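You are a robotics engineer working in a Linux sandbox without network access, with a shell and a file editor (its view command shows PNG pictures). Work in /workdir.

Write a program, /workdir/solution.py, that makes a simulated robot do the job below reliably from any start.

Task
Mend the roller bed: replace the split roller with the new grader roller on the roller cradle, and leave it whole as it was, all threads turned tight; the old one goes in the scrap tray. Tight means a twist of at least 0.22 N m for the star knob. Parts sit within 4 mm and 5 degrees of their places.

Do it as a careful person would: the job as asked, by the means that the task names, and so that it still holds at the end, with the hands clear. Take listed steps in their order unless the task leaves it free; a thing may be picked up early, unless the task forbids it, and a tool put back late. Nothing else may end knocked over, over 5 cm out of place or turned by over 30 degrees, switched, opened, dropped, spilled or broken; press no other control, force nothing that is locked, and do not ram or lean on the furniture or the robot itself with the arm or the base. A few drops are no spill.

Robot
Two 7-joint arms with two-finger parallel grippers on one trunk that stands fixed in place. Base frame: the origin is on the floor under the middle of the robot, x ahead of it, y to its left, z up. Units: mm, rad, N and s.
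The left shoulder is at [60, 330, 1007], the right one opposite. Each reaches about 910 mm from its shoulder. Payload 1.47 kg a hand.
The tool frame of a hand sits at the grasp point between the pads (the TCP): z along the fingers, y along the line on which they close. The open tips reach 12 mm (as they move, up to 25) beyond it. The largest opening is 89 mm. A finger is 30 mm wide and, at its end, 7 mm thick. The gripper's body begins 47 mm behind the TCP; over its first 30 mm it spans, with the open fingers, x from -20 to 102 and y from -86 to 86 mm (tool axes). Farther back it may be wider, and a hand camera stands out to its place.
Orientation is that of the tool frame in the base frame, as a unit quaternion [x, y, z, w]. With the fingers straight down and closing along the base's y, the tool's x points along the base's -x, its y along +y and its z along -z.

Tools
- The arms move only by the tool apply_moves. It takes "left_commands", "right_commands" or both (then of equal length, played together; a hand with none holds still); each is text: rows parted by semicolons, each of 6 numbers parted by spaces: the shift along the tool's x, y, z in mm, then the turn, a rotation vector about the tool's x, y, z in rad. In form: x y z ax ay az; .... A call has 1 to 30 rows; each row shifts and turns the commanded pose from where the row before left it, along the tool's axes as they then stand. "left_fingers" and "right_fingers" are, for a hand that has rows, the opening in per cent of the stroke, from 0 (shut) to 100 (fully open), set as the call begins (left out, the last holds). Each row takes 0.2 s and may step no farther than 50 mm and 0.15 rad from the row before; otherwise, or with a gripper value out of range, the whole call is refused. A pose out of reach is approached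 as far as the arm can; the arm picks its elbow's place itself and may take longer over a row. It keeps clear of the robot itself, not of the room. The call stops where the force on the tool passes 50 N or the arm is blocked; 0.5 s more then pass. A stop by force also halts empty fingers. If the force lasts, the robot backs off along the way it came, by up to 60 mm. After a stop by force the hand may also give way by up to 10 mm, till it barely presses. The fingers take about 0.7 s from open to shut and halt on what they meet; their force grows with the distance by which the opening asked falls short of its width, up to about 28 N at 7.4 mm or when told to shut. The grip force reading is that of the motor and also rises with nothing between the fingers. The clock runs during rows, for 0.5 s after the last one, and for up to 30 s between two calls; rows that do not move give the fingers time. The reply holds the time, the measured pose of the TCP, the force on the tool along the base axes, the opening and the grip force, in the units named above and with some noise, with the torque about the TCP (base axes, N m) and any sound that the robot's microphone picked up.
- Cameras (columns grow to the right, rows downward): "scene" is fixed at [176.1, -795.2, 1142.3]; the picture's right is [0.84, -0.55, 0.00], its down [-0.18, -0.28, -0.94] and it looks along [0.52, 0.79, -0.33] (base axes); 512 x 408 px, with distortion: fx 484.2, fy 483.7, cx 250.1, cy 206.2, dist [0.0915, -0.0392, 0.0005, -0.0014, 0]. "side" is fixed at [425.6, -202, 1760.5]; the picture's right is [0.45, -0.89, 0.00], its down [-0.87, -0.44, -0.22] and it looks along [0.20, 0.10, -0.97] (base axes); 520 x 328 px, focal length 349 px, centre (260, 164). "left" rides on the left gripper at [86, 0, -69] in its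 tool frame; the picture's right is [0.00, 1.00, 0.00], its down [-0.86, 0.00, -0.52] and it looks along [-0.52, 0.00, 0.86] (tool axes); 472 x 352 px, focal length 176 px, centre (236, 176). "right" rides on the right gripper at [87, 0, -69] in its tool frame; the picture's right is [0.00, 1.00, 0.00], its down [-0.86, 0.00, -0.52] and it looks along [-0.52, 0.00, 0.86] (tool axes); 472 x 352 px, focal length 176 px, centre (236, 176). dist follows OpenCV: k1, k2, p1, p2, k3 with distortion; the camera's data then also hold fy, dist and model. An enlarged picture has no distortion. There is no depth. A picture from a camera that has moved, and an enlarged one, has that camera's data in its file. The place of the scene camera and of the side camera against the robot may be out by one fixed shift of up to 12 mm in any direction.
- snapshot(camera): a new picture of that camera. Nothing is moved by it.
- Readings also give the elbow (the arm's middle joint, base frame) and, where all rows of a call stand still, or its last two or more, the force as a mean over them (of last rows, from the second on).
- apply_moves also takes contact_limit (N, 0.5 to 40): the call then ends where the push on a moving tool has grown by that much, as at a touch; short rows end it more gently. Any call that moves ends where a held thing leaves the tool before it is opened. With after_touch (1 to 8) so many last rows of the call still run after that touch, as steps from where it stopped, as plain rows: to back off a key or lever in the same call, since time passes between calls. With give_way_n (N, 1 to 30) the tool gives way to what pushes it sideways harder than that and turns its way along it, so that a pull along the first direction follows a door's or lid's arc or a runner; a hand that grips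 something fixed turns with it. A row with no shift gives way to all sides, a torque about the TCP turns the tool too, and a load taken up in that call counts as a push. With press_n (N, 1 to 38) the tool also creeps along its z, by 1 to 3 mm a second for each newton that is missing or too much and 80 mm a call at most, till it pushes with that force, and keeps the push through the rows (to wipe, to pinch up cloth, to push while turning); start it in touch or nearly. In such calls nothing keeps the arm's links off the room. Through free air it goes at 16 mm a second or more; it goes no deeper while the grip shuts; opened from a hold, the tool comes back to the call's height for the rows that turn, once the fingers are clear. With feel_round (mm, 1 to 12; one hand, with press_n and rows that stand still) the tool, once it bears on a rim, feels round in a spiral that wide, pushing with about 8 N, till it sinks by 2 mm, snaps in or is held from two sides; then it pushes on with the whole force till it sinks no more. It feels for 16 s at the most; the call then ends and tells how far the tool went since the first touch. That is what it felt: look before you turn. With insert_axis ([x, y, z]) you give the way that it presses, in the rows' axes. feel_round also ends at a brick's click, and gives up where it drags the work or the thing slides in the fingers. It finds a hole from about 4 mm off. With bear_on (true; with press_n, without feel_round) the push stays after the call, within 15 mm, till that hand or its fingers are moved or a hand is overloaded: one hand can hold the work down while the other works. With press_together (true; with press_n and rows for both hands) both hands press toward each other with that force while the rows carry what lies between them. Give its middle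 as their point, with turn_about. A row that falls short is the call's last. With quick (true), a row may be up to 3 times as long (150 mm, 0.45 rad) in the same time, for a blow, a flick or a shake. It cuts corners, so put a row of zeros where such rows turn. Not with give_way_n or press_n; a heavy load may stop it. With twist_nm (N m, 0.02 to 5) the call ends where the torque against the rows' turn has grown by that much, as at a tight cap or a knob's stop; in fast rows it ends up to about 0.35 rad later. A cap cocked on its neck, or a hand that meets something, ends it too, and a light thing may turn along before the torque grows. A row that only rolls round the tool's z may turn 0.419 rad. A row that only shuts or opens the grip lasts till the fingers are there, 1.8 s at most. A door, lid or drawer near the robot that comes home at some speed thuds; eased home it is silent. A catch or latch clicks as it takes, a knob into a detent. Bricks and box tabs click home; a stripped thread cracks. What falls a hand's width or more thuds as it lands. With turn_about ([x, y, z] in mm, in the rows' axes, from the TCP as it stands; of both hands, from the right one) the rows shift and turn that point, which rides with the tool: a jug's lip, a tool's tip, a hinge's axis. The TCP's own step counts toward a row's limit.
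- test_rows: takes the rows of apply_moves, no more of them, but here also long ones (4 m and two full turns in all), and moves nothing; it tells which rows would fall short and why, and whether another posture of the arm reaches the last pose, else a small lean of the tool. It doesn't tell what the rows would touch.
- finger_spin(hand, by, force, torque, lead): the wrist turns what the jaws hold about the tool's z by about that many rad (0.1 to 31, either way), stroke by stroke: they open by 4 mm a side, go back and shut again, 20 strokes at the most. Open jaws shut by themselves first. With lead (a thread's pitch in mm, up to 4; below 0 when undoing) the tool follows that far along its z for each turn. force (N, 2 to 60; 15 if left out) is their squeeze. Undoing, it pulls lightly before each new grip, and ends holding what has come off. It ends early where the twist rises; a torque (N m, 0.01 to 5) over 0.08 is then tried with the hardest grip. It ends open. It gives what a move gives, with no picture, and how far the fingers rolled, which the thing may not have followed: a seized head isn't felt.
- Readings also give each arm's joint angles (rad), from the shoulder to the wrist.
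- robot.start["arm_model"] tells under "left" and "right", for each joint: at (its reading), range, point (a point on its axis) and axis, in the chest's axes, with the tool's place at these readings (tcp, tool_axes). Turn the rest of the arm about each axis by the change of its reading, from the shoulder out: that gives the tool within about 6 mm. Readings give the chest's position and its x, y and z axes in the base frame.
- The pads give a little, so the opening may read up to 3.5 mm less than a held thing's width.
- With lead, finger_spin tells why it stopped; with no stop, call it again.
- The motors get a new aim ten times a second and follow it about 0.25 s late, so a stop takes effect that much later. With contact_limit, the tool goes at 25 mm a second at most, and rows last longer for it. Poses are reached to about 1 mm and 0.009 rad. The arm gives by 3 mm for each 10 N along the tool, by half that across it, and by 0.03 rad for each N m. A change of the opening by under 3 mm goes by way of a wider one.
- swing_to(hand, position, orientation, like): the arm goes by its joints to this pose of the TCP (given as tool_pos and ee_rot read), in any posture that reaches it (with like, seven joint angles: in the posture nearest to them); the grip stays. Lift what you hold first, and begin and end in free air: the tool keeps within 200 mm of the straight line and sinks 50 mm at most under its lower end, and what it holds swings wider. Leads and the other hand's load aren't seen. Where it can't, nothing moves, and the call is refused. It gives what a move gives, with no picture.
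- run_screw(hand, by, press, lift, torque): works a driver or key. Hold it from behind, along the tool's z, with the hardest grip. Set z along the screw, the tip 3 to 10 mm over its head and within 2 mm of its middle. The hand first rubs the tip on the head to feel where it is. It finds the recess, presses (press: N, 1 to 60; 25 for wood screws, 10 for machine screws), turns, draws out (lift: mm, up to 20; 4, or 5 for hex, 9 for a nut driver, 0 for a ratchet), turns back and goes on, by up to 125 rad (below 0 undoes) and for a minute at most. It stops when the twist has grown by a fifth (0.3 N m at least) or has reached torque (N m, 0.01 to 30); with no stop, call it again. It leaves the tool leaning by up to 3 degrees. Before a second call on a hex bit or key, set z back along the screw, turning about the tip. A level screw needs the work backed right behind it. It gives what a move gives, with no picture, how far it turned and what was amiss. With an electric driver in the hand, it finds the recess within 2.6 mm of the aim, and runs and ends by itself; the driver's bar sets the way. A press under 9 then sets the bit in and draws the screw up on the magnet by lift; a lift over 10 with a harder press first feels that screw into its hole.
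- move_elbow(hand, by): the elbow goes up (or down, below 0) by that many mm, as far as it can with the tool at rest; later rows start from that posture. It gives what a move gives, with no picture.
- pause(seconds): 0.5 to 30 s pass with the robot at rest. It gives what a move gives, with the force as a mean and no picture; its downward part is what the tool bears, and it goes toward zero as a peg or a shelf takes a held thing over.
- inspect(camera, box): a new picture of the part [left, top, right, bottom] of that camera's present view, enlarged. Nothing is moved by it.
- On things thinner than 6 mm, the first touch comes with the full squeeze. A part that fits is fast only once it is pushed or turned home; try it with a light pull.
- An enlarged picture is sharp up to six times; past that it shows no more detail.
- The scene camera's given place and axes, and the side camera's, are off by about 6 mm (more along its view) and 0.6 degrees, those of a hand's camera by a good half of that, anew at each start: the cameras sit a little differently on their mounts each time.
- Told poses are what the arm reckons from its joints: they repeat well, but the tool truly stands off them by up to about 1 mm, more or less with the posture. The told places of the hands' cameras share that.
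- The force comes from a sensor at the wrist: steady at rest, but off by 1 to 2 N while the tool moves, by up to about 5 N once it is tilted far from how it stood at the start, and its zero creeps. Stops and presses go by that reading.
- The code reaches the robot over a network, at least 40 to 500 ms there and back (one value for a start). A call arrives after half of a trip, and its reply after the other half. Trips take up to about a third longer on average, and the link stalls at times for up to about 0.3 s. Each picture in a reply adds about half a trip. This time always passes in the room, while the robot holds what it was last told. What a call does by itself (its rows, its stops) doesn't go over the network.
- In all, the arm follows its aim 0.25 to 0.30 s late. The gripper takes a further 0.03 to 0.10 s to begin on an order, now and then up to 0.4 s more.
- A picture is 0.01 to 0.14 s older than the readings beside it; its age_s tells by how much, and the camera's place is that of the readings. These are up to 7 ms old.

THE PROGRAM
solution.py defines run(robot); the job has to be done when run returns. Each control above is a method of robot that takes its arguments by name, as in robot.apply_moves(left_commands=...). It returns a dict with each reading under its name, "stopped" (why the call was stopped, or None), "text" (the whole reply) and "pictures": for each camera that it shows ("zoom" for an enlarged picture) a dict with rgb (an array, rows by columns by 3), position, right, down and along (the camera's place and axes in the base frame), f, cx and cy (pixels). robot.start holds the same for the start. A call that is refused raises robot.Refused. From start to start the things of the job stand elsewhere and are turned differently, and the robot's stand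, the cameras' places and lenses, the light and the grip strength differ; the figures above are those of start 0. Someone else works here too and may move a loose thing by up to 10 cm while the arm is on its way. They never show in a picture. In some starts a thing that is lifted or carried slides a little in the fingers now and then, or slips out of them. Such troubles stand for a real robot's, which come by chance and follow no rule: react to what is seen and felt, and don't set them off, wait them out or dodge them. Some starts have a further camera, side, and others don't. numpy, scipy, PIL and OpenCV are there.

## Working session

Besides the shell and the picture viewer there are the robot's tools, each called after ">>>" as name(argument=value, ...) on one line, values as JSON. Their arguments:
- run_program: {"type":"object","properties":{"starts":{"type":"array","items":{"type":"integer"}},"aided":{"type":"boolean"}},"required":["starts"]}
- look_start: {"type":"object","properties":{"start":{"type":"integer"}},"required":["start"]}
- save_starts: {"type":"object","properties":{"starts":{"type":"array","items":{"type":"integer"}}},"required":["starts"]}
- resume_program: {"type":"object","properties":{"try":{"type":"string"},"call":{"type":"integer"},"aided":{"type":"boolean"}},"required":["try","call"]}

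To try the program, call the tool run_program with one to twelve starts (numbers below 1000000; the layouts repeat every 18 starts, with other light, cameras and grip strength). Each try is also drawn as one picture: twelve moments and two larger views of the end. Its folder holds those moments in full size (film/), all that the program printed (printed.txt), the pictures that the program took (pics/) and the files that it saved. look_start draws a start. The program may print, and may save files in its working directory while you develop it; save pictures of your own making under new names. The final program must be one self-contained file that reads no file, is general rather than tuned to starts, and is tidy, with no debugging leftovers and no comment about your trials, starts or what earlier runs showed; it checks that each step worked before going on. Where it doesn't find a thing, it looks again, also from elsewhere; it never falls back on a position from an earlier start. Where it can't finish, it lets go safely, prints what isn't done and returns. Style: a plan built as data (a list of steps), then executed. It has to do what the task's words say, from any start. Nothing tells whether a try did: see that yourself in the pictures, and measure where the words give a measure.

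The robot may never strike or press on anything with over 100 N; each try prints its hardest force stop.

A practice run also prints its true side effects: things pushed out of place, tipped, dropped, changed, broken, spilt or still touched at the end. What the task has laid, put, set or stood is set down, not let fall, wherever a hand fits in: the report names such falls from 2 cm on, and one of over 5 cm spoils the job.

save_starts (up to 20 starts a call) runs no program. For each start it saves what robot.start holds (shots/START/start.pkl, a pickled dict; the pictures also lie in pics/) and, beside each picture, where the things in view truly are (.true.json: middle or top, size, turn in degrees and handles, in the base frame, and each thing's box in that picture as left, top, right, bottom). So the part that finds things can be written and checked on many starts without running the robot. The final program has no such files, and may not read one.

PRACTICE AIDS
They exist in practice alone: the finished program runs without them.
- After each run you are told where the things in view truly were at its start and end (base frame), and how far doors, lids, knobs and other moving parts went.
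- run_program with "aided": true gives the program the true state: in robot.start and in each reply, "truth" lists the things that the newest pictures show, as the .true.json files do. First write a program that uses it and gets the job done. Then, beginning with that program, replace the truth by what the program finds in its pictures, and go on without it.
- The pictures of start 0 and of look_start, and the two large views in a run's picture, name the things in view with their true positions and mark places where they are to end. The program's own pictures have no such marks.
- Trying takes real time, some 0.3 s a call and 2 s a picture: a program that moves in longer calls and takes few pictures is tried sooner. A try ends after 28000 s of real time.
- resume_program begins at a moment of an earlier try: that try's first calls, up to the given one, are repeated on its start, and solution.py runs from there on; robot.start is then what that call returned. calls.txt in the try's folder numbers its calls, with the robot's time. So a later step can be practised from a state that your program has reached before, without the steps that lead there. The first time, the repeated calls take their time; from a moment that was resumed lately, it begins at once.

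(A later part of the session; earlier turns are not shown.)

```bash
cd /workdir; cat src/head.py src/geo.py src/parts.py
```

```text
"""Mend the roller bed: swap its split roller for the new one and put the keeper bars and star knobs back.

PLAN, at the end of this file, lists the steps. Everything is found in the pictures of the hands' cameras,
by fitting the known shapes of the parts to the edges that the pictures show. Each move of a part is checked
by touch and by sight; after a setback the part is searched for and its step begins again.
"""
import math
from contextlib import suppress
from itertools import product

import cv2
import numpy as np
from scipy.spatial import ConvexHull
from scipy.spatial.transform import Rotation

DEG = math.pi / 180


class Setback(Exception):
    """One attempt went wrong; the step looks again and starts over."""


class NotDone(Exception):
    """A step cannot be finished."""


# ---------------------------------------------------------------- poses (4 x 4, mm and rad)

def shift(x=0.0, y=0.0, z=0.0):
    pose = np.eye(4)
    pose[:3, 3] = x, y, z
    return pose


def turn(x=0.0, y=0.0, z=0.0):
    pose = np.eye(4)
    pose[:3, :3] = Rotation.from_rotvec([x, y, z]).as_matrix()
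    return pose


def apply(pose, points):
    return np.asarray(points, float) @ pose[:3, :3].T + pose[:3, 3]


def inverse(pose):
    return np.linalg.inv(pose)


def wrap(angle):
    return (angle + math.pi) % (2 * math.pi) - math.pi


def heading(pose):
    return math.atan2(pose[1, 0], pose[0, 0])


def difference(a, b):
    """The shift and the rotation vector that lead from pose a to pose b, in a's axes."""
    step = inverse(a) @ b
    return np.r_[step[:3, 3], Rotation.from_matrix(step[:3, :3]).as_rotvec()]


def distance(a, b):
    return np.linalg.norm(a[:3, 3] - b[:3, 3])


def separation(a, b):
    """How far two poses are apart, a turn counting at 100 mm from its axis."""
    step = difference(a, b)
    return max(np.linalg.norm(step[:3]), 100 * np.linalg.norm(step[3:]))


def attitude(yaw=0.0, lean=0.0, roll=0.0):
    """Fingers down, the camera's side towards yaw and raised by lean."""
    return turn(z=yaw) @ turn(x=roll) @ turn(y=-lean) @ turn(x=math.pi)


def angles(pose):
    """Yaw, lean and roll of a tool pose."""
    yaw, roll, pitch = Rotation.from_matrix((pose @ turn(x=math.pi))[:3, :3]).as_euler('ZXY')
    return np.array([yaw, -pitch, roll])


def about(point, pose):
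    """The motion pose, carried out about a point."""
    return shift(*point) @ pose @ shift(*-np.asarray(point, float))


def levelled(pose):
    return shift(*pose[:3, 3]) @ turn(z=heading(pose))


def at_height(pose, z):
    return shift(z=z - pose[2, 3]) @ pose


# ---------------------------------------------------------------- the arms

STROKE = 88.8           # the gripper's largest opening
WRIST = 246.8, 76.0     # the wrist's centre: behind the TCP, and beside the tool's axis
REACH = 646.0           # from the shoulder to the wrist's centre, at the most


class Arm:
    """One arm with its gripper; every move is reckoned from the measured pose."""

    def __init__(self, robot, side):
        self.robot, self.side = robot, side
        self.sign = 1 if side == 'left' else -1
        self.shoulder = np.add(robot.start['chest position'], robot.start['arm_model'][side]['point'][0])
        self.rest = shift(520, self.sign * 560, 1010) @ attitude(self.sign * 0.45)
        self.error = np.zeros(3)        # what the told place of the tool lacks
        self.note(robot.start)

    def note(self, reply):
        def reading(name):
            return np.array(reply[f'{self.side}_{name}'], float)
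        self.pose = shift(*(reading('tool_pos') + self.error))
        self.pose[:3, :3] = Rotation.from_quat(reading('ee_rot')).as_matrix()
        self.force, self.moment = reading('force'), reading('moment')
        self.opening, self.joints = float(reading('opening')), reading('joint angles')
        return reply['stopped']

    def correct(self, error):
        self.error, self.pose = self.error + error, shift(*error) @ self.pose

    def bearing(self, pose):
        """The direction from the shoulder to a pose."""
        return math.atan2(pose[1, 3] - self.shoulder[1], pose[0, 3] - self.shoulder[0])

    def aside(self, pose):
        """How far the hand points away from the arm's bearing."""
        return wrap(angles(pose)[0] - self.bearing(pose))

    def spare(self, pose):
        """How much reach is left with the tool at this pose (below 0: out of reach)."""
        axis = pose[:3, 2]
        way = pose[:3, 3] - WRIST[0] * axis - self.shoulder
        along = way @ axis
        if abs(self.aside(pose)) > 155 * DEG:
            return -1.0
        return REACH - math.hypot(along, np.linalg.norm(way - along * axis) - WRIST[1])

    def within_reach(self, pose):
        """The pose, drawn in towards the shoulder if it lies beyond the reach."""
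        bearing, excess = self.bearing(pose), max(0.0, -self.spare(pose))
        return shift(-excess * math.cos(bearing), -excess * math.sin(bearing)) @ pose

    def follow(self, poses=(), opening=None, wait=0, **options):
        """Run the tool through poses and let it settle; gives why it was stopped, or None."""
        path = [self.pose] * (1 + wait) + list(poses)
        rows = [' '.join(f'{v:.5f}' for v in difference(a, b)) for a, b in zip(path, path[1:] + path[-1:])]
        if opening is not None:
            options[f'{self.side}_fingers'] = float(np.clip(100 * opening / STROKE, 0, 100))
        for first in range(0, len(rows), 30):
            options[f'{self.side}_commands'] = ';'.join(rows[first:first + 30])
            stopped = self.note(self.robot.apply_moves(**options))
            if stopped:
                return stopped
        return None

    def line(self, goal, step=45.0):
        """Poses from here to a goal; the wrist turns the way that keeps it off its end stops."""
        start = self.pose
        first, last = (np.r_[self.bearing(pose) + self.aside(pose), angles(pose)[1:]] for pose in (start, goal))
        count = math.ceil(max(distance(start, goal) / step, np.linalg.norm(last - first) / 0.13, 1))
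        return [shift(*(start + (goal - start) * t)[:3, 3]) @ attitude(*(first + (last - first) * t))
                for t in np.arange(1, count + 1) / count]

    def move(self, goal, step=45.0, **options):
        return self.follow(self.line(goal, step), **options)

    def nudge(self, x=0.0, y=0.0, z=0.0, step=45.0, **options):
        return self.move(shift(x, y, z) @ self.pose, step, **options)

    def off(self, goal):
        return separation(self.pose, goal)

    def settle(self, goal):
        """Go a short way to just this pose, feeling for anything that is in the way."""
        for _ in range(4):
            if self.off(goal) < 0.9:
                break
            if self.move(goal, step=5, contact_limit=10):
                break
        return self.off(goal) < 3

    def swivel(self, centre, angle, rise=0.0, step=0.14, **options):
        """Turn the hand about the upright line through centre."""
        count = math.ceil(abs(angle) / step)
        return self.follow([shift(z=rise * t) @ about(centre, turn(z=angle * t)) @ self.pose
                            for t in np.arange(1, count + 1) / count], **options)

    def swing(self, goal):
        """Go through free air to a pose, ending with the elbow up."""
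        like = [-self.sign * self.bearing(goal), 0.4, 0.0, 1.6, 0.0, 1.3, self.sign * self.aside(goal)]
        try:
            self.note(self.robot.swing_to(hand=self.side, position=goal[:3, 3].tolist(), like=like,
                                          orientation=Rotation.from_matrix(goal[:3, :3]).as_quat().tolist()))
        except self.robot.Refused:
            self.move(goal)


# ---------------------------------------------------------------- shapes: lists of (colour, convex pieces)

WALL = 78.0                             # the bed's walls, either side of its middle
PLATE = 90.0, 144.0, 6.0                # the extent of its base plate
SLOTS = (-90.0, -30.0, 30.0, 90.0)      # the rollers' places along the walls
AXLE = 45.0                             # a roller's height above the table, in the bed or on the cradle
TRAY_FLOOR = 4.0
BOARD = 90.0, 70.0, 10.0                # the extent of the cradle's board
NEST = 41.0                             # its two places for a roller, either side of its middle
PITCH = 1.25                            # of the studs
THREAD = 7.5                            # how far a knob rises before it comes off
PROFILE = ((0, 14.1), (10, 14.5), (20, 15.9), (30, 18.3), (38, 21.0), (46, 23.4), (52, 25.3), (54.5, 25.4),
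           (57.8, 24.2))                # a roller's radius, from its middle outwards


def block(x, y, z):
    """The corners of a box, given as its extents along x, y and z."""
    return np.array([(a, b, c) for a in x for b in y for c in z], float)


def drum(*rings, x=0.0, y=0.0):
    """An upright round piece, given as rings of (radius, z)."""
    angle = np.linspace(0, 2 * math.pi, 32, endpoint=False)
    return np.vstack([np.c_[x + r * np.cos(angle), y + r * np.sin(angle), 0 * angle + z] for r, z in rings])


def placed(pose, shape):
    return [(colour, [apply(pose, piece) for piece in pieces]) for colour, pieces in shape]


def merged(shape):
    """The shape with all pieces of one colour in one group."""
    groups = {}
    for colour, pieces in shape:
        groups.setdefault(colour, []).extend(pieces)
    return list(groups.items())


def roller_shape(colour):
    rings = [(r, -s) for s, r in PROFILE[:0:-1]] + [(r, s) for s, r in PROFILE]
    return placed(turn(y=math.pi / 2), [(colour, [drum(*pair) for pair in zip(rings, rings[1:])])])


def knob_shape():
    def bevelled(radius, **middle):
        return drum((radius - 1.5, -1.3), (radius, 0.7), (radius, 10.5), (radius - 1.5, 12.5), **middle)
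    lobes = [bevelled(5.8, x=12 * math.cos(a), y=12 * math.sin(a)) for a in np.arange(7) * 2 * math.pi / 7]
    return [('black', lobes + [bevelled(15.75), drum((10.3, -12.5), (10.3, 0))])]


def hand_shape(opening):
    """What hides the view: the fingers with their links, and the gripper's body."""
    half, tip = opening / 2, 25 - 13 * (opening / STROKE) ** 3
    pieces = [block((-40, 24), (-45, 45), (-80, -46))]
    for side in (-1, 1):
        pieces.append(block((-16, 16), (side * (half - 0.5), side * (half + 12)), (-40, tip)))
        pieces.append(np.vstack([block((-16, 17), (side * (half + 5), side * (half + 17)), (tip - 39,)),
                                 block((-16, 17), (side * (half + 5), side * 75), (-56,))]))
    return [('dark', pieces)]


OPEN_FINGERS = [('dark', [block((-x, x), (side * 44.4, side * y), (-30, tip))
                          for side in (-1, 1) for x, y, tip in ((14.6, 52, 10.5), (12, 55.4, -5.7))])]
BED_FRAME = [('red', [block((-90, 90), (-144, 144), (0, 6))]
              + [block((x - 8, x + 8), (-122, 122), (6, 50)) for x in (-WALL, WALL)])]


# ---------------------------------------------------------------- the parts

TIP = 23.5      # how far the nearly shut fingers reach beyond the TCP


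def box_points(half):
    """Points all over a box."""
    axes = [np.linspace(-h, h, 2 + int(h // 12)) for h in half]
    return np.stack(np.meshgrid(*axes), -1).reshape(-1, 3)


def hand_points(opening):
    """Points on the outside of the gripper, its camera and the wrist, in the tool frame."""
    half = opening / 2
    rings = [(15, half, TIP), (15, half + 8, TIP), (15, half + 9, 14), (15, half + 15, 10), (15, half + 15, -5),
             (15, half + 16, -20), (17, half + 23, -28), (18, half + 30, -35), (19, half + 36, -41),
             (20, half + 42, -47), (25, half + 46, -55), (30, 70, -62), (40, 75, -80), (45, 75, -140),
             (60, 75, -200), (75, 75, -270)]
    points = [(a * x, b * y, z) for x, y, z in rings for a in (-1, -0.5, 0, 0.5, 1) for b in (-1, 1)]
    body = (-20, -47), (-55, -82), (40, -80), (-55, -140), (-60, -200)
    points += [(x, y, z) for x, z in body for y in (-35, 0, 35)]
    points += [(x, y, z) for x in (65, 102) for y in (-22, 22) for z in (-47, -95)]
    return np.array(points, float)


class Part:
    """A loose thing. Its frame lies in its middle, with x along its length and z up."""
    half = ()           # half its size
    shape = ()
    tone = 'pale'       # things of one tone cannot be told apart where they overlap in a picture
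    yaws = np.arange(0, 180, 6) * DEG   # at which it is looked for
    levels = range(10, 91, 10)          # the heights above the table at which it is looked for
    slopes = ()                         # in degrees, at which it is looked for besides level
    freedom = (12, 12, 12, 0.3, 0.3, 0.3)   # how far a fit may move it from there
    faintest = 0.35     # the least share of its outline that must show for it to be believed
    spins = (0.0,)      # the turns from which a fit of its shape begins
    play = ()           # the spread of its pose between the shut fingers
    width = 0.0         # between the shut fingers
    gap = 0.0           # the opening with which the fingers go round it
    lift = 0.0          # how far it goes straight up to come clear of its seat
    leans = ()          # of the hand that may hold it
    aim = 0.0           # the height on it at which the fingers point
    offsets = (0,)      # where along its length it may be picked up after a fall
    ends = ()           # where it may be taken to be slid along the table
    depths = ()         # how far the fingers then go beyond their aim, the best first
    turns = ()          # the turns of its frame that bring two opposite sides to y
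    slack = (0,)        # how far the fingers may close askew to them, leaving it to the part to give way
    room = 26.0         # the least that it needs round it on the table
    headings = (0, math.pi / 2)     # with which it may be laid on the table
    rests = (0,)        # the tilts about y with which it lies still on the table, the best first

    def __init__(self, name, seat=None, seated=False):
        self.name, self.seat, self.seated = name, seat, seated
        self.pose = seat if seated else None
        self.astray = False     # whether it lies tilted, or on top of something
        self.spot = None        # where it lies while it is off
        self.tight = False      # whether it was felt to be screwed tight

    def hull(self):
        """What it hides in a picture."""
        return self.shape

    def boxes(self):
        """The room that it takes: (pose, half the size) of each box."""
        return [(self.pose, self.half)]

    def corners(self):
        return np.vstack([piece for _, pieces in self.hull() for piece in pieces])

    def lies(self):
        """The ways in which it may lie, each with the shape that it then shows."""
        return [(np.eye(4), self.shape)]

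    def holds(self):
        """Where the fingers can get a hold: the height on it, its width there, and how deep they may go."""
        return [(self.aim, self.width, self.depths)]

    def fouls(self, points):
        """Whether the hand, with these points on its outside, would strike it on the way in."""
        return False

    def upright(self, pose):
        return pose[2, 2] > 0.92 and abs(pose[2, 0]) * self.half[0] < 7

    def in_seat(self, pose):
        return (self.seat is not None and self.upright(pose) and distance(pose, self.seat) < 3.5
                and abs(pose[:3, 0] @ self.seat[:3, 1]) < 0.04)

    def resting(self, tilt):
        """Its pose over a point of the table, when it lies there at a tilt."""
        pose = turn(y=tilt * DEG)
        return shift(z=-apply(pose, self.corners())[:, 2].min()) @ pose

    def grip(self, lean):
        """The tool's pose on it, with the fingers as deep as its support allows."""
        depth = (self.aim + self.half[2] - 4 - 15 * math.sin(lean)) / math.cos(lean)
        return shift(z=self.aim) @ attitude(0, lean) @ shift(z=depth - TIP)

    def stances(self, pose):
        """The poses that serve as well as this one, each with a cost."""
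        return [(0.0, pose @ turn(z=yaw)) for yaw in (0, math.pi)]


class Knob(Part):
    half, width, gap, lift, leans, aim = (18.0, 18.0, 12.5), 35.6, 46.0, 12.0, (0, 15, 20, 25, 30, 35), 6.0
    shape, yaws, spins, play = knob_shape(), (0.0,), (0.0, 0.3, 0.6), (5, 0.5, 5, 0.01, 0.08, 0.5)
    turns, rests = [turn(z=yaw * DEG) for yaw in range(0, 360, 15)], (0, 60, -60, 88, -88, 180)
    depths, headings, slack, faintest, room, tone = (12, 7, 3), (0,), (0, 12, 24), 0.22, 20.0, 'black'

    def lies(self):
        return [(turn(z=yaw * DEG) @ turn(y=tilt * DEG), self.shape) for tilt in (0, 35, 65, 95, 135, 180)
                for yaw in range(0, 360, 60 if tilt % 180 else 360)]

    def holds(self):
        """By its head, or else by its boss."""
        return super().holds() + [(2.0, self.width, (7, 3)), (-9.0, 20.6, (4, 1))]

    def fouls(self, points):
        return np.any((np.hypot(*points[:, :2].T) < 19) & (points[:, 2] > -2.5) & (points[:, 2] < 13))

    def in_seat(self, pose):
        """On its stud, at any height."""
        x, y, z = pose[:3, 3] - self.seat[:3, 3]
        return self.upright(pose) and math.hypot(x, y) < 4 and -4 < z < THREAD + 4

    def stances(self, pose):
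        """Any turn about the upright; a tilted knob had best point its head at the robot."""
        poses = [about(pose[:3, 3], turn(z=yaw * DEG)) @ pose for yaw in range(0, 360, 20)]
        return [(20 * (stance[0, 2] + math.hypot(*stance[:2, 2])), stance) for stance in poses]


class Bar(Part):
    half, width, gap, lift, leans = (125.0, 8.0, 10.0), 16.0, 22.5, 35.0, (0, 30, 35, 40)
    shape = [('silver', [block((-124.8, 124.8), (-7.8, 7.8), (10,))]),
             ('hole', [drum((radius, 10), x=x) for x, radius in ((-114, 3.45), (0, 4.5), (114, 3.45))])]
    flank = [('silver', [block((-124.8, 124.8), (8,), (-9.8, 9.8))])]
    play, offsets, depths = (3, 0.5, 3, 0.003, 0.015, 0.005), (0, -20, 20, -40, 40, -60, 60), (6, 2, -2)
    slopes, ends = (-24, -16, -8, 8, 16, 24), (-80, 80, -100, 100, -115, 115, -124, 124, -131, 131)
    turns = [turn(x=roll * DEG) @ turn(z=yaw * DEG) for roll in range(0, 360, 90) for yaw in (0, 180)]

    def hull(self):
        return [('silver', [box_points(self.half)])]

    def lies(self):
        return super().lies() + [(turn(x=math.pi / 2), self.flank)]

    def grip(self, lean):
        """Leaning fingers keep their lowest edge in the middle, between the rollers' ends."""
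        return shift(z=-6) @ attitude(0, lean) @ shift(15, 0, -TIP) if lean else super().grip(lean)

    def stances(self, pose):
        """The pins leave the bar play enough to come off and go on slightly rolled."""
        rolls = (0, -1.5, 1.5, -3, 3, -4, 4, -5, 5, -6, 6)
        return [(12 * abs(roll), pose @ turn(z=yaw) @ about((0, 0, -10), turn(x=roll * DEG)))
                for roll in rolls for yaw in (0, math.pi)]


class Roller(Part):
    half, width, gap, lift, leans = (88.0, 25.0, 25.0), 29.4, 42.0, 25.0, (0, 10, 15, 20, 25, 30, 35, 40)
    shape, levels, play = roller_shape('blue'), range(25, 106, 10), (3, 0.5, 3, 0.003, 0.03, 0.005)
    turns = [turn(x=roll * DEG) @ turn(z=yaw * DEG) for roll in range(-45, 46, 15) for yaw in (0, 180)]
    depths, slopes, freedom, tone = (18, 12, 7), (-26, -13, 13, 26), (12, 12, 12, 0, 0.3, 0.3), 'blue'

    def boxes(self):
        """Its axle; the body is reckoned from its profile."""
        return [(self.pose, (68, 9, 9)), (self.pose, (88, 4, 4))]


class SplitRoller(Roller):
    shape, tone = roller_shape('grey'), 'pale'


class Tray(Part):
    half, levels, freedom, tone = (110.0, 55.0, 20.0), (20,), (12, 12, 0, 0, 0, 0.3), 'yellow'
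    shape = [('yellow', [np.vstack([drum((8.5, z), x=x, y=side * y) for x in (-100, 100) for side in (-1, 1)
                                    for y, z in ((44.5, -20), (46.5, 17.5))])])]

    def boxes(self):
        """Its floor and its walls, these taken as thicker than a finger."""
        boxes = [((x, 0, 0), (4.5, 55, 20)) for x in (-105.5, 105.5)] + [((0, 0, -20), (110, 55, TRAY_FLOOR))]
        boxes += [((0, y, 0), (110, 4.5, 20)) for y in (-50.5, 50.5)]
        return [(self.pose @ shift(*middle), half) for middle, half in boxes]
```

```bash
cd /workdir; cat src/see.py src/eyes.py
```

```text
# ---------------------------------------------------------------- pictures

TABLE_COLOUR = np.array([215.0, 192.0, 155.0])      # pictures are balanced to make the table look like this


def ramp(value, low, high):
    return np.clip((value - low) / (high - low), 0, 1)


def likeness(rgb, colour):
    """How much pixels look like a colour, from 0 to 1."""
    red, green, blue = np.moveaxis(rgb, -1, 0) + 6
    warm, rosy, light = (red - blue) / (red + blue), (red - green) / (red + green), (red + green + blue) / 580
    neutral = ramp(warm, 0.14, 0.04) * ramp(warm, -0.25, -0.15) * ramp(rosy, -0.12, -0.07)
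    return {
        'blue': lambda: ramp(warm, -0.12, -0.35),
        'red': lambda: ramp(rosy, 0.09, 0.2) * ramp(blue / green, 0.7, 0.85),
        'yellow': lambda: ramp(warm, 0.26, 0.42) * ramp(rosy, -0.02, 0.04) * ramp(blue / green, 0.7, 0.58),
        'table': lambda: (ramp(abs(warm - 0.17), 0.12, 0.08) * ramp(abs(rosy - 0.055), 0.06, 0.04)
                          * ramp(light, 0.4, 0.6)),
        'wood': lambda: ramp(warm, 0.2, 0.24) * ramp(blue / green, 0.88, 0.8),
        'silver': lambda: neutral * ramp(light, 0.2, 0.8),
        'hole': lambda: 1 - neutral * ramp(light, 0.2, 0.8),
        'grey': lambda: neutral * ramp(light, 0.15, 0.3) * ramp(light, 1.05, 0.85),
        'black': lambda: ramp(light + 2 * abs(warm), 0.87, 0.6) * ramp(abs(rosy), 0.16, 0.08),
        'dark': lambda: ramp(light, 0.9, 0.35) * ramp(abs(warm), 0.35, 0.2) * ramp(abs(rosy), 0.2, 0.1),
    }[colour]()


def paint(size, hulls):
    """A mask of the convex hulls of some sets of pixels."""
    mask = np.zeros(size, np.uint8)
    for pixels in hulls:
        cv2.fillConvexPoly(mask, cv2.convexHull(np.round(16 * pixels).astype(np.int32)), 1, shift=4)
    return mask


def sample(image, pixels):
    return cv2.remap(image, pixels.astype(np.float32), None, cv2.INTER_LINEAR)


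class View:
    """A picture from a hand's camera."""

    def __init__(self, picture, arm, gain, mount):
        self.side, self.tool, self.camera = arm.side, arm.pose, arm.pose @ mount
        self.rgb = (picture['rgb'] * gain).astype(np.float32)
        self.f, self.centre = picture['f'], np.array([picture['cx'], picture['cy']]) - 0.5
        self.hand = placed(arm.pose, hand_shape(arm.opening))

    def project(self, points):
        """The pixels of points that are given in the camera's frame."""
        return self.centre + self.f * points[..., :2] / np.maximum(points[..., 2:], 5.0)

    def clear(self, hidden=()):
        """The pixels in which neither the hand nor a further shape is in the way."""
        shape = placed(inverse(self.camera), self.hand + list(hidden))
        return 1 - paint(self.rgb.shape[:2], [self.project(piece) for _, pieces in shape for piece in pieces])

    def plan(self, colour, points, clear):
        """Whether the picture shows a colour at some points: from -0.5 to 0.5, and 0 where it cannot tell."""
        pixels = self.project(apply(inverse(self.camera), points))
        return (likeness(sample(self.rgb, pixels), colour) - 0.5) * sample(clear, pixels)

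    def outline(self, pieces):
        """Points along the outline of convex pieces, with the outward normals in the picture."""
        corners, points, normals = [self.project(piece) for piece in pieces], [], []
        for piece, pixels in zip(pieces, corners):
            start = cv2.convexHull(pixels.astype(np.float32), returnPoints=False)[:, 0]
            end = np.roll(start, -1)
            side = pixels[end] - pixels[start]
            length = np.linalg.norm(side, axis=1) + 1e-9
            marks = np.r_[0, np.cumsum(length)]
            walk = np.interp(np.arange(0, marks[-1] - 1e-6, 2.5), marks, np.arange(len(marks)))
            index, share = walk.astype(int), walk[:, None] % 1
            first, last = piece[start[index]], piece[end[index]]
            share = share * first[:, 2:] / (share * first[:, 2:] + (1 - share) * last[:, 2:])
            points.append(first + share * (last - first))
            normals.append(side[index, ::-1] * (1, -1) / length[index, None])
        points, normals = np.vstack(points), np.vstack(normals)
        pixels = self.project(points)
        keep = np.all((pixels > 0) & (pixels < self.rgb.shape[1::-1]), axis=1)
        if keep.any():
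            keep[keep] = sample(paint(self.rgb.shape[:2], corners), (pixels + 1.6 * normals)[None, keep])[0] == 0
        return points[keep], normals[keep]

    def edges(self, colour, pieces, pose, reach, clear):
        """For each visible point of an outline (pose: in the camera's frame), the colour's edge nearby.

        Gives rows of: the point, its normal, the edge's pixel and how sure the edge is."""
        points, normals = self.outline([apply(pose, piece) for piece in pieces])
        if not len(points):
            return np.zeros((0, 8))
        offsets = np.arange(-reach - 2.5, reach + 2.6, 0.5)
        pixels, middle = self.project(points), len(offsets) // 2
        lines = pixels[:, None] + offsets[:, None] * normals[:, None]
        rgb, free = sample(self.rgb, lines), sample(clear, lines)
        like, slope = likeness(rgb, colour), np.linalg.norm(rgb[:, 2:] - rgb[:, :-2], axis=-1)
        before, here, after = slope[:, 3:-5], slope[:, 4:-4], slope[:, 5:-3]
        sure = ramp(like[:, 1:-9] - like[:, 9:-1], 0, 0.6) * ramp(here, 3, 15) * free[:, :-10] * free[:, 10:]
        sure *= (here >= before) & (here > after)
        pick = np.arange(len(points)), np.argmax(sure * np.sqrt(here) / (1 + (offsets[5:-5] / reach) ** 2), axis=1)
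        peak = 0.25 * (before - after)[pick] / np.minimum((before + after - 2 * here)[pick], -1e-6)
        found = pixels + (offsets[5:-5][pick[1]] + np.clip(peak, -0.25, 0.25))[:, None] * normals
        rows = np.c_[apply(inverse(pose), points), normals, found, sure[pick]]
        return rows[free[:, middle - 5] & free[:, middle + 5] > 0]

    def misfit(self, edges, pose):
        """How many pixels an outline at this pose lies off its edges."""
        return np.sum((self.project(apply(pose, edges[:, :3])) - edges[:, 5:7]) * edges[:, 3:5], axis=1)


def support(sights, shape, pose):
    """The share of a shape's outline that the (view, clear) pairs bear out; a glimpse counts for little."""
    shares = []
    for colour, pieces in shape:
        agreed = []
        for view, clear in sights:
            seen = inverse(view.camera) @ pose
            edges = view.edges(colour, pieces, seen, 2.5, clear)
            agreed.extend(edges[:, 7] * np.exp(-(view.misfit(edges, seen) / 1.3) ** 2))
        shares.append(sum(agreed) / (len(agreed) + (3 if colour == 'hole' else 12)))
    return float(np.prod(shares) ** (1 / len(shares)))


def small(step):
    """A pose from a shift and a rotation vector."""
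    return shift(*step[:3]) @ turn(*step[3:])


def adjust(targets, place, spread, reaches):
    """The step that lays outlines on the pictures' edges, each number kept near 0 according to its spread.

    The targets are (view, shape, clear); place(step) gives their poses in their cameras' frames."""
    spread = np.asarray(spread, float)
    x = np.zeros(len(spread))
    for reach in reaches:
        groups = [[view.edges(*group, pose, reach, clear) for group in shape]
                  for (view, shape, clear), pose in zip(targets, place(x * spread))]
        edges = [np.vstack(rows) for rows in groups]
        sure = np.concatenate([part[:, 7] / math.sqrt(1 + len(part) / 10) for rows in groups for part in rows])

        def misfit(x):
            return np.concatenate([target[0].misfit(rows, pose)
                                   for target, rows, pose in zip(targets, edges, place(x * spread))])
        slopes = np.column_stack([(misfit(x + 0.01 * unit) - misfit(x)) / 0.01 for unit in np.eye(len(x))])
        base = misfit(x) - slopes @ x
        for scale in np.geomspace(reach, reach / 4, 8):
            weighted = 4 * slopes.T * sure / (1 + ((base + slopes @ x) / scale) ** 2) ** 2
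            x = np.linalg.solve(weighted @ slopes + np.eye(len(x)), -weighted @ base)
    return x * spread


def refine(sights, shape, pose, spread, reaches=(8, 5, 2.5, 2.5)):
    """A pose fitted to some (view, clear) pairs, and how well they bear it out: (support, pose)."""
    seen = [inverse(view.camera) @ pose for view, _ in sights]
    pose = pose @ small(adjust([(view, shape, clear) for view, clear in sights],
                               lambda step: np.array(seen) @ small(step), spread, reaches))
    return support(sights, shape, pose), pose


def best(fits):
    return max(fits, key=lambda fit: fit[0], default=(0.0, None))


def lattice(x, y, cell):
    """A grid over a plane, given as its extents along x and y."""
    return np.stack(np.meshgrid(np.arange(*x, cell), np.arange(*y, cell), 0.0, indexing='ij'), -1)[:, :, 0]


def ground(cell):
    """A grid over the floor in front of the robot."""
    return lattice((300, 1100), (-800, 800), cell)


def candidates(sights, shape, frame, grid, yaws, region=True):
    """Where on a frame's plane the (view, clear) pairs show a shape's colours: [(score, pose)], best first."""
    shape, cell = merged(shape), grid[1, 0, 0] - grid[0, 0, 0]
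    plans = [sum(view.plan(colour, apply(frame @ shift(z=np.vstack(pieces)[:, 2].mean()), grid), clear)
                 for view, clear in sights) for colour, pieces in shape]
    radius = int(max(np.linalg.norm(np.vstack(pieces)[:, :2], axis=1).max() for _, pieces in shape) / cell) + 5
    scores = np.zeros((len(yaws), *grid.shape[:2]), np.float32)
    for score, yaw in zip(scores, yaws):
        for plan, (_, pieces) in zip(plans, placed(turn(z=yaw), shape)):
            inside = paint((2 * radius + 1,) * 2, [radius + piece[:, 1::-1] / cell for piece in pieces])
            border = cv2.dilate(inside, np.ones((5, 5), np.uint8)) - inside
            score += cv2.filter2D(plan.astype(np.float32), -1, inside / inside.sum() - border / border.sum())
    peaks, found = scores.max(axis=0) * region, []
    for _ in range(3):
        row, column = np.unravel_index(np.argmax(peaks), peaks.shape)
        pose = frame @ shift(*grid[row, column]) @ turn(z=yaws[np.argmax(scores[:, row, column])])
        found.append((float(peaks[row, column]), pose))
        cv2.circle(peaks, (int(column), int(row)), int(14 / cell), -1, -1)
    return found


def distinct(found, count):
    """The poses of the best few candidates that lie apart."""
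    poses = []
    for score, pose in sorted(found, key=lambda entry: -entry[0]):
        if score > 0.15 and len(poses) < count and all(distance(pose, other) > 22 for other in poses):
            poses.append(pose)
    return poses


# ---------------------------------------------------------------- seeing

class Eyes:
    """Finds the bed and the parts in the pictures of the hands' cameras."""

    def __init__(self, robot, bench):
        self.robot, self.bench = robot, bench
        self.gains, self.mounts = {}, {}

    def look(self, arm):
        arm.note(self.robot.pause(seconds=0.5))
        picture = self.robot.snapshot(camera=arm.side)['pictures'][arm.side]
        if arm.side not in self.mounts:
            told = shift(*picture['position'])
            told[:3, :3] = Rotation.from_matrix(np.c_[picture['right'], picture['down'], picture['along']]).as_matrix()
            self.mounts[arm.side] = inverse(arm.pose) @ told
        if arm.side not in self.gains:
            table = picture['rgb'][likeness(picture['rgb'].astype(float), 'table') > 0.5]
            if len(table) > 5000:
                self.gains[arm.side] = TABLE_COLOUR / np.median(table, axis=0)
        return View(picture, arm, self.gains.get(arm.side, 1.0), self.mounts[arm.side])

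    def enlarge(self, arm, view, pose, times):
        """An enlarged picture of the surroundings of a pose."""
        size = np.array(view.rgb.shape[1::-1])
        half = size / (2 * times)
        middle = np.clip(view.project(apply(inverse(view.camera), pose[:3, 3])), half, size - half)
        reply = self.robot.inspect(camera=arm.side, box=[int(value) for value in (*(middle - half), *(middle + half))])
        return View(reply['pictures']['zoom'], arm, self.gains.get(arm.side, 1.0), self.mounts[arm.side])

    # ---- the bed and the table

    @staticmethod
    def whole_bed(slot):
        """The shape of the assembled bed, with the split roller in a slot."""
        shape = []
        for v in SLOTS:
            shape += placed(shift(0, v, AXLE), SplitRoller.shape if v == slot else Roller.shape)
        for u in (-WALL, WALL):
            shape += placed(shift(u, 0, 60) @ turn(z=math.pi / 2), Bar.shape[:1])
            shape += placed(shift(u, 0, 82.5), [('dark', [drum((17, 0), (17, 12.5))])])
        return merged(shape)

    def find_bed(self, views):
        """Find the bed roughly, at whatever height the table has; tells whether it is there."""
        sights, yaws, found = [(view, view.clear()) for view in views], np.arange(0, 360, 15) * DEG, []
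        for height in range(650, 851, 25):
            for slot in SLOTS[:2]:
                score, pose = candidates(sights, self.whole_bed(slot), shift(z=height), ground(6), yaws)[0]
                found.append((score, slot, pose))
        _, slot, pose = max(found, key=lambda entry: entry[0])
        if abs(heading(pose)) > math.pi / 2:
            slot, pose = -slot, pose @ turn(z=math.pi)
        shape = self.whole_bed(slot) + BED_FRAME
        pose = pose @ small(adjust([(view, shape, clear) for view, clear in sights],
                                   lambda step: [inverse(view.camera) @ pose @ small(step) for view in views],
                                   (15, 15, 20, 0, 0, 0.2), (10, 7, 5, 4)))
        self.bench.bed, self.bench.slot = pose, slot
        rollers = self.bench.sound_rollers(np.eye(4))
        return any(refine([sight], rollers, pose, (8, 8, 8, 0, 0, 0.02))[0] > 0.5 for sight in sights)

    def calibrate(self, views):
        """Fit the bed's place and the cameras' mounts to views of the bed and of the open fingers."""
        bench, sides = self.bench, sorted(self.mounts)
        shape = [group for group in self.whole_bed(bench.slot) if group[0] in ('blue', 'silver')] + BED_FRAME
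        targets = [target for view in views for target in
                   ((view, shape, view.clear()), (view, OPEN_FINGERS, np.ones(view.rgb.shape[:2], np.uint8)))]

        def unpack(step):
            return bench.bed @ small(step[:6]), {side: self.mounts[side] @ small(step[6 * k:6 * k + 6])
                                                 for k, side in enumerate(sides, 1)}

        def place(step):
            bed, mounts = unpack(step)
            return [pose for view in views
                    for pose in (inverse(view.tool @ mounts[view.side]) @ bed, inverse(mounts[view.side]))]
        spread = (10, 10, 10, 0, 0, 0.05) + (4, 4, 6, 0.006, 0.006, 0.006) * len(sides)
        bench.bed, self.mounts = unpack(adjust(targets, place, spread, (20, 12, 8, 5, 2.5, 2.5)))
        for view in views:
            view.camera = view.tool @ self.mounts[view.side]
        rollers = bench.sound_rollers(np.eye(4))
        return all(support([(view, view.clear()) for view in views if view.side == side], rollers, bench.bed) > 0.5
                   for side in sides)

    def find_table(self, views):
        """Find the outline of the table top, and the foot of the leaflet that leans back behind the bed."""
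        bench = self.bench
        grid = ground(5) + (0, 0, bench.level)

        def patches(colour):
            mask = np.any([view.plan(colour, grid, view.clear()) > 0.1 for view in views], axis=0)
            mask = cv2.morphologyEx(mask.astype(np.uint8), cv2.MORPH_OPEN, np.ones((5, 5), np.uint8))
            count, labels = cv2.connectedComponents(mask)
            return [grid[labels == label] for label in range(1, count)]
        bench.table = ConvexHull(max(patches('table'), key=len)[:, :2])
        far_back = apply(bench.bed, block((330, 335), (-650, 650), (0,)))
        behind = [patch for patch in patches('silver') if apply(inverse(bench.bed), patch)[:, 0].min() > 140]
        foot = max([patch for patch in behind if len(patch) > 100], key=len, default=far_back)
        bench.leaflet = ConvexHull(np.vstack([foot + way for way in ((-6, 0, -15), (120, 0, 300), (500, 0, -15))]))

    def find_cradle(self, views, roller):
        """Find on which side of the new roller the cradle's board extends."""
        bench = self.bench

        def wood(cradle):
            points = apply(cradle, box_points(BOARD) * (0.7, 0.9, 0) + (0, 0, BOARD[2]))
            return sum(view.plan('wood', points[None], view.clear()).sum() for view in views)
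        bench.cradle = max((at_height(roller.pose, bench.level) @ shift(0, y) for y in (-NEST, NEST)), key=wood)
        SPY.say('cradle', bench.cradle[:3, 3], [wood(at_height(roller.pose, bench.level) @ shift(0, y)) for y in (-NEST, NEST)])

    def register(self, arm, view, held):
        """Take out the error of the arm's own reckoning, from where its camera sees the bed's rollers."""
        bench = self.bench
        hidden = [group for part in bench.parts.values() if part is held or part.seated and not isinstance(part, Roller)
                  for group in placed(part.pose, part.hull())]
        rollers = bench.sound_rollers(np.eye(4))
        share, bed = refine([(view, view.clear(hidden))], rollers, bench.bed, (2, 2, 2, 0, 0, 0.001), (6, 4, 2.5))
        error = (bench.bed - bed)[:3, 3] * (1, 1, 0)
        SPY.say('register', share, (bench.bed - bed)[:3, 3], arm.error)
        if share > 0.3 and np.linalg.norm(arm.error + error) < 4:
            arm.correct(error)

    # ---- the parts

    def sights(self, views, part, held):
        """Each view with the pixels in which a part may show: neither the hand nor its like is there."""
        bench = self.bench
        hidden = {'blue': bench.sound_rollers(bench.bed),
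                  'pale': [('silver', [bench.leaflet.points[bench.leaflet.vertices]])]}.get(part.tone, [])
        for other in bench.parts.values():
            if other is not part and other.pose is not None and (other is held or other.tone == part.tone):
                hidden += placed(other.pose, other.hull())
        return [(view, view.clear(hidden)) for view in views]

    def confirm(self, views, part):
        """Tell whether a part lies level at about the place where it should, and note just where."""
        sights = self.sights(views, part, None)
        share, pose = best(refine(sights, part.shape, levelled(part.pose) @ turn(z=spin), (8, 8, 0.5, 0.01, 0.01, 0.2))
                           for spin in part.spins)
        SPY.say('confirm', part.name, share, pose[:3, 3], heading(pose) / DEG)
        if share > 0.5:
            self.bench.note(part, pose)
        return share > 0.5

    def guesses(self, sights, part):
        """Poses from which to fit a part: where its colour shows, lying level or sloping, and where it was."""
        bench, shape, grid = self.bench, part.shape[:1], ground(2.5)
        heights, region = [bench.level + level for level in part.levels], bench.in_front(grid + (0, 0, bench.level))
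        poses = distinct([entry for z in heights
                          for entry in candidates(sights, shape, shift(z=z), grid, part.yaws, region)], 3)
        grid, yaws = lattice((-230, 230), (-110, 110), 2.5), np.arange(-24, 25, 4) * DEG
        for pose in poses[:2]:
            frames = [at_height(pose, z) @ turn(y=slope * DEG) for z in heights for slope in part.slopes]
            poses += distinct([entry for frame in frames for entry in candidates(sights, shape, frame, grid, yaws)], 2)
        return poses if part.pose is None else poses + [levelled(part.pose)]

    def find(self, views, part, held=None):
        """Look for a part anywhere and in any lie: (how well the pictures bear it out, its pose)."""
        bench, sights = self.bench, self.sights(views, part, held)
        spread = np.multiply(part.freedom, 1 if len(views) > 1 else (1, 1, 0.3, 0.1, 0.1, 1))

        def fit(shape, pose, *reaches):
            share, pose = refine(sights, shape, pose, spread, *reaches)
            return share * bench.credit(part, pose), pose, shape
        fits = [fit(shape, pose @ lie, (14, 8, 5, 2.5))
                for pose in self.guesses(sights, part) for lie, shape in part.lies()]
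        share, pose = best(fit(shape, pose @ turn(z=spin))[:2] for spin in part.spins
                           for _, pose, shape in sorted(fits, key=lambda entry: -entry[0])[:6])
        SPY.say('find', part.name, len(views), share, *(() if pose is None else (pose[:3, 3], pose[:3, 2], heading(pose) / DEG)))
        return share, pose

    def grip_on(self, arm, view, part, grip):
        """How the fingers now hold a part that they took with this grip, as far as can be seen."""
        expected, times = view.tool @ inverse(grip), 3 if isinstance(part, Knob) else 1
        if times > 1:
            view = self.enlarge(arm, view, expected, times)
        sights, reaches, fits = [(view, view.clear())], (8 * times, 5 * times, 2.5 * times, 2.5), []
        for drop, pitch, spin in product((0, 5, 11, 17), (0, -8, 8), part.spins):
            guess = shift(z=-drop) @ expected @ turn(y=pitch * DEG) @ turn(z=spin)
            share, pose = refine(sights, part.shape, guess, part.play, reaches)
            slide = inverse(expected) @ pose
            pitch, rise = math.atan2(slide[0, 2], slide[2, 2]), pose[2, 3] - expected[2, 3]
            doubt = abs(pitch) * part.half[0] / 120 + 0.03 * max(0, rise - 1)
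            fits.append((share - doubt, shift(slide[0, 3], 0, slide[2, 3]) @ turn(y=pitch)))
        share, slide = best(fits)
        SPY.say('in hand', part.name, share, slide[:3, 3], math.atan2(slide[0, 2], slide[2, 2]) / DEG)
        return inverse(slide) @ grip if share > 0.38 else grip
```

```bash
cd /workdir; cat src/bench.py
```

```text
# ---------------------------------------------------------------- the room and the choice of grips

class Bench:
    """What is known of the table and the things on it."""

    def __init__(self):
        self.bed = None         # the bed's frame: on the table under its middle, x along the rollers
        self.slot = None        # the split roller's place along the walls
        self.table = None       # the convex hull of the table top
        self.leaflet = None     # the convex hull of the leaflet and of the room behind it
        self.parts = {}
        self.cradle = None      # the cradle's frame: on the table under its middle
        self.blocked = []       # spots where something unseen was felt
        self.failed = []        # (arm, tool pose) of the grips that went wrong since the last good one

    @property
    def level(self):
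        """The height of the table top."""
        return self.bed[2, 3]

    def furnish(self):
        """Enter the parts; those that belong to the bed have their places from it."""
        slot = self.bed @ shift(0, self.slot, AXLE)
        parts = [SplitRoller('split roller', slot, True), Roller('new roller', slot), Tray('scrap tray')]
        for side, u in (('near', -WALL), ('far', WALL)):
            parts.append(Knob(f'{side} knob', self.bed @ shift(u, 0, 82.5), True))
            parts.append(Bar(f'{side} bar', self.bed @ shift(u, 0, 60) @ turn(z=math.pi / 2), True))
        self.parts = {part.name: part for part in parts}

    def sound_rollers(self, bed):
        """The shape of the rollers that stay in the bed."""
        poses = [bed @ shift(0, v, AXLE) for v in SLOTS if v != self.slot]
        return merged([group for pose in poses for group in placed(pose, Roller.shape)])

    # ---- where things lie

    def inside_table(self, points):
        """How far points lie from the table's edge (below 0: beyond it)."""
        return -outside(self.table, points[..., :2])

    def inward(self, point, margin, most):
        """A shift, of a length at the most, that takes a point towards a margin from the table's edge."""
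        x, y, offset = max(self.table.equations, key=lambda edge: edge @ (*point[:2], 1))
        return shift(*np.multiply((-x, -y), np.clip(x * point[0] + y * point[1] + offset + margin, 0, most)))

    def in_front(self, points):
        """Which points lie over the table and not behind the leaflet."""
        return (self.inside_table(points) > -10) & (outside(self.leaflet, points) > -30)

    def surroundings(self, part, pose):
        """What a part at this pose is set into, the part itself included."""
        if part.in_seat(pose):
            return [part, 'bed'] + [other for other in self.parts.values() if other.seated]
        return [part]

    def in_tray(self, pose):
        tray = self.parts['scrap tray']
        return tray.pose is not None and bool(over(pose[:3, 3], tray.pose, tray.half))

    def height(self, part, pose):
        """How far above the table a part at this pose is."""
        return apply(pose, part.corners())[:, 2].min() - self.level

    def on_posts(self, part, pose):
        """Whether this is the new roller as it lies on its cradle."""
        return (type(part) is Roller and part.upright(pose) and abs(pose[2, 3] - self.level - AXLE) < 6
                and not over(pose[:3, 3], self.bed, PLATE))

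    def credit(self, part, pose):
        """How believable a pose is: something must bear the part, and it cannot be inside anything fixed."""
        if part.in_seat(pose) or isinstance(part, Tray):
            return 1.0
        points, height = apply(pose, np.vstack([part.corners(), part.corners() / 2])), self.height(part, pose)
        loose = [part, 'cradle'] + [other for other in self.parts.values() if not other.seated]
        if min(height, self.clearance(points, loose)) < -5:
            return 0.4
        if height < 5 or self.on_posts(part, pose):
            return 1.0
        return 0.9 if self.clearance(points, [part]) < 5 else 0.6

    def note(self, part, pose):
        """Enter where a part was seen. Level and close to its seat, the table or the cradle, it lies there."""
        height, lying = pose[2, 3] - self.level, part.half[2] + TRAY_FLOOR * self.in_tray(pose)
        part.seated, part.astray = part.in_seat(pose), False
        if part.seated:
            part.pose = at_height(part.seat, pose[2, 3]) if distance(pose, part.seat) > 4 else part.seat
        elif isinstance(part, Tray):
            part.pose = at_height(levelled(pose), self.level + part.half[2])
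        elif part.upright(pose) and abs(height - lying) < 5:
            part.pose = at_height(levelled(pose), self.level + lying)
        elif self.on_posts(part, pose):
            part.pose = at_height(levelled(pose), self.level + AXLE)
        else:
            lowest = self.height(part, pose)
            part.pose, part.astray = shift(z=-lowest if lowest < 3 else 0) @ pose, True

    def clearance(self, points, ignore=(), reserved=()):
        """How far the points stay from all things, the leaflet behind the bed included (below 0: inside)."""
        parts = [part for part in self.parts.values() if part not in ignore and part.pose is not None]
        rollers = [part.pose for part in parts if isinstance(part, Roller)]
        boxes = [box for part in parts for box in part.boxes()] + [(spot, (25, 25, 25)) for spot in self.blocked]
        boxes += [(part.spot, part.half) for part in reserved]
        if self.cradle is not None and 'cradle' not in ignore:
            boxes += [(self.cradle @ shift(x, y), (7, 18, 50)) for x in (-WALL, WALL) for y in (-NEST, NEST)]
            boxes.append((self.cradle, BOARD))
        if 'bed' not in ignore:
            rollers += [self.bed @ shift(0, v, AXLE) for v in SLOTS if v != self.slot]
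            boxes += [(self.bed, PLATE)] + [(self.bed @ shift(u, v), half) for u in (-WALL, WALL) for v, half in (
                (0, (8, 122, 50)), (0, (4, 4, 80)), (-114, (3, 3, 66)), (114, (3, 3, 66)))]
        beyond = [np.abs(apply(inverse(pose), points)) - half for pose, half in boxes]
        for x, y, z in (np.abs(apply(inverse(pose), points)).T for pose in rollers):
            beyond.append(np.c_[np.hypot(y, z) - np.interp(x, *zip(*PROFILE)), x - PROFILE[-1][0]])
        gaps = [np.linalg.norm(np.maximum(way, 0), axis=1) + np.minimum(way.max(axis=1), 0) for way in beyond]
        return np.min(gaps + [outside(self.leaflet, points)])

    # ---- grips

    def strain(self, arm, tool, lift):
        """What speaks against an arm at this pose: reach, a low wrist, a hand that points aside, earlier misses."""
        wrist = apply(tool, (-WRIST[1] - 50, 0, -WRIST[0]))
        if wrist[2] < self.level + 10 and self.inside_table(wrist) > -50:
            return math.inf
        spare = min(arm.spare(tool), arm.spare(shift(z=lift) @ tool))
        misses = sum(other is arm and separation(tool, missed) < 18 for other, missed in self.failed)
        if spare < 0 or misses > 1:
            return math.inf
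        lean, aside = angles(tool)[1], abs(arm.aside(tool)) / DEG
        return aside * (0.1 + 2 * max(0, lean - 42 * DEG)) + 2 * max(0, 15 - spare) + 25 * misses

    def crowding(self, points, ignore, least=1.0):
        """What speaks against a hand among the things, with these points on its outside."""
        room = self.clearance(points, ignore) if points[:, 2].min() > self.level + 1.5 else -math.inf
        return 4 * max(0, 15 - room) if room > least else math.inf

    def stroke(self, arm, knob, grip):
        """How far, either side of its bearing, the hand can turn a knob on its stud."""
        top = shift(*knob.seat[:3, 3]) @ shift(z=THREAD + knob.lift)
        reached = 0.0
        for half in np.arange(20, 141, 5) * DEG:
            if min(arm.spare(top @ turn(z=arm.bearing(top) + side * half) @ grip) for side in (-1, 1)) < 10:
                break
            reached = half
        return reached

    def stance(self, arm, part, grip, pose):
        """The best way for this arm and grip to have the part at a pose: (cost, the part's pose)."""
        if isinstance(part, Knob) and part.in_seat(pose):
            half = self.stroke(arm, part, grip)
            pose = shift(*pose[:3, 3]) @ turn(z=arm.bearing(pose) + (-half if part.seated else half))
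            cost = 140 - half / DEG + self.strain(arm, pose @ grip, 0)
            return (cost, pose) if half > 30 * DEG else (math.inf, None)
        hand, ignore = hand_points(part.gap + 4), self.surroundings(part, pose)
        choices = [(cost + self.strain(arm, stance @ grip, part.lift), stance) for cost, stance in part.stances(pose)]
        return cheapest(choices, lambda stance: self.crowding(apply(stance @ grip, hand), ignore))

    def ways(self, arms, part, *poses):
        """The arms and grips that serve all the poses, best first: (cost, arm, grip)."""
        found = []
        for arm, lean in product(arms, part.leans):
            grip = part.grip(lean * DEG)
            cost = 0.8 * lean + sum(self.stance(arm, part, grip, pose)[0] for pose in poses)
            if cost < math.inf:
                found.append((cost, arm, grip))
        return sorted(found, key=lambda way: way[0])

    def rescue(self, arms, part, goal, offsets, margin, least):
        """The best way to pick up a part that lies anyhow, so as to lay it down nearer to upright.

        The fingers open by a margin beyond its width, and keep at least some room from other things.
        Gives (arm, the part's pose, grip, its width there), or None."""
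        rests, choices = [(abs(tilt), part.resting(tilt)) for tilt in part.rests], []
        for (aim, width, depths), frame, slack in product(part.holds(), part.turns, part.slack):
            pose, hand = part.pose @ frame, hand_points(width + margin)
            yaw, slant = math.atan2(-pose[0, 1], pose[1, 1]), math.asin(np.clip(pose[2, 1], -1, 1))
            roll = slant - math.copysign(slack * DEG, slant)
            if abs(roll) > 47 * DEG or abs(slant) < (slack - 6) * DEG:
                continue
            pose = about(apply(pose, (0, 0, aim)), turn(z=yaw) @ turn(x=roll - slant) @ turn(z=-yaw)) @ pose
            for lean, offset, side, (rank, depth) in product(
                    (0, -15, 15, -25, 30, 45, 60, 67), offsets, (0, -11, 11), enumerate(depths)):
                tool = shift(*apply(pose, (offset, 0, aim))) @ attitude(yaw, lean * DEG, roll)
                grip = inverse(pose) @ tool @ shift(side, 0, depth - TIP)
                tilts = [tilt for tilt, rest in rests if apply(rest @ grip, hand)[:, 2].min() > 1.7]
                if tilts and not part.fouls(apply(grip, hand)):
                    cost = 3 * (tilts[0] + slack) + 0.3 * abs(lean) + abs(roll) / DEG + 0.5 * (abs(offset) + abs(side))
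                    choices += [(cost + 8 * rank + 20 * (part.width - width), (arm, pose, grip, width)) for arm in arms]
        ignore = self.surroundings(part, part.pose)
        unfit = [arm for arm in arms if not self.ways([arm], part, goal)]

        def extra(way):
            arm, pose, grip, width = way
            strain = self.strain(arm, pose @ grip, part.lift) + 40 * (arm in unfit)
            fingers = apply(pose @ grip, hand_points(width + margin))
            return strain + self.crowding(fingers, ignore, least) if strain < math.inf else strain
        return cheapest(choices, extra)[1]

    # ---- places on the table

    def way_out(self, part):
        """The short slide along the table that gives a hemmed-in part the most room."""
        body = apply(part.pose, box_points(part.half))

        def room(slide):
            gaps = [self.clearance(body + share * slide, self.surroundings(part, part.pose)) for share in (0.3, 0.6, 1)]
            return min(gaps) + gaps[-1] + min(self.inside_table(body + slide).min() - 10, 0)
        return max((length * np.array([math.cos(way), math.sin(way), 0])
                    for length in (15, 30, 45) for way in np.arange(0, 360, 15) * DEG), key=room)

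    def detour(self, part, start, spot):
        """The way to a spot; it counts as longer near the table's edge and wherever a fall would be hard to mend."""
        way, tray = np.linspace(start[:3, 3], spot[:3, 3], 20), self.parts['scrap tray']
        risk = 2 * over(way, self.cradle, np.add(BOARD, part.half[0] / 2))
        if isinstance(part, Knob):
            risk += 6 * (over(way, self.bed, (WALL - 8, 125)) | over(way, tray.pose, np.add(tray.half, 20)))
        return distance(start, spot) * (1 + risk.mean()) + 10 * max(0, 85 - self.inside_table(spot[:3, 3]))

    def free_spot(self, arm, part, grip):
        """The nearest free place on the table for the part, as upright as this grip allows."""
        others = [other for other in self.parts.values() if other is not part and other.spot is not None]
        body, hand = box_points(part.half), hand_points(part.gap + 4)

        def extra(pose):
            points = apply(pose, body)
            room = self.clearance(points, [part], others)
            if room < part.room or self.inside_table(points).min() < 20:
                return math.inf
            wanted = 31 if part.upright(pose) else 70
            return 10 * max(0, wanted - room) + 5 * max(0, self.stance(arm, part, grip, pose)[0] - 35)
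        for least, rest in product((1.5, -5), map(part.resting, part.rests)):
            if apply(rest @ grip, hand)[:, 2].min() > least:
                # A tilted part goes near the front edge, where a hand can lean far over to take it again.
                start, farthest = (part.seat, 130) if part.upright(rest) else (part.pose, -26)
                poses = [self.bed @ shift(u, v) @ turn(z=yaw) @ rest for u in range(-130, farthest + 1, 13)
                         for v in range(-624, 625, 12) for yaw in part.headings]
                spot = cheapest([(self.detour(part, start, pose), pose) for pose in poses], extra)[1]
                if spot is not None:
                    return spot
        raise NotDone(f'no free place for the {part.name}')

    def reserve(self, arms, part):
        """Choose where a seated part will lie while it is off."""
        choices = []
        for arm in arms:
            for cost, _, grip in self.ways([arm], part, part.seat)[:1]:
                spot = self.free_spot(arm, part, grip)
                choices.append((cost + 0.06 * self.detour(part, part.seat, spot), spot))
        if not choices:
            raise NotDone(f'no hand can get at the {part.name}')
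        part.spot = min(choices, key=lambda choice: choice[0])[1]


def outside(hull, points):
    """About how far points lie outside a convex hull."""
    return (points @ hull.equations[:, :-1].T + hull.equations[:, -1]).max(axis=-1)


def over(points, frame, half):
    """Which points lie over a rectangle round a frame."""
    return np.all(np.abs(apply(inverse(frame), points)[..., :2]) < half[:2], axis=-1)


def cheapest(choices, extra):
    """Of (cost, choice) pairs, the one that is cheapest with its extra cost; (inf, None) if none will do."""
    found = math.inf, None
    for cost, choice in sorted(choices, key=lambda pair: pair[0]):
        if cost >= found[0]:
            break
        cost += extra(choice)
        if cost < found[0]:
            found = cost, choice
    return found
```

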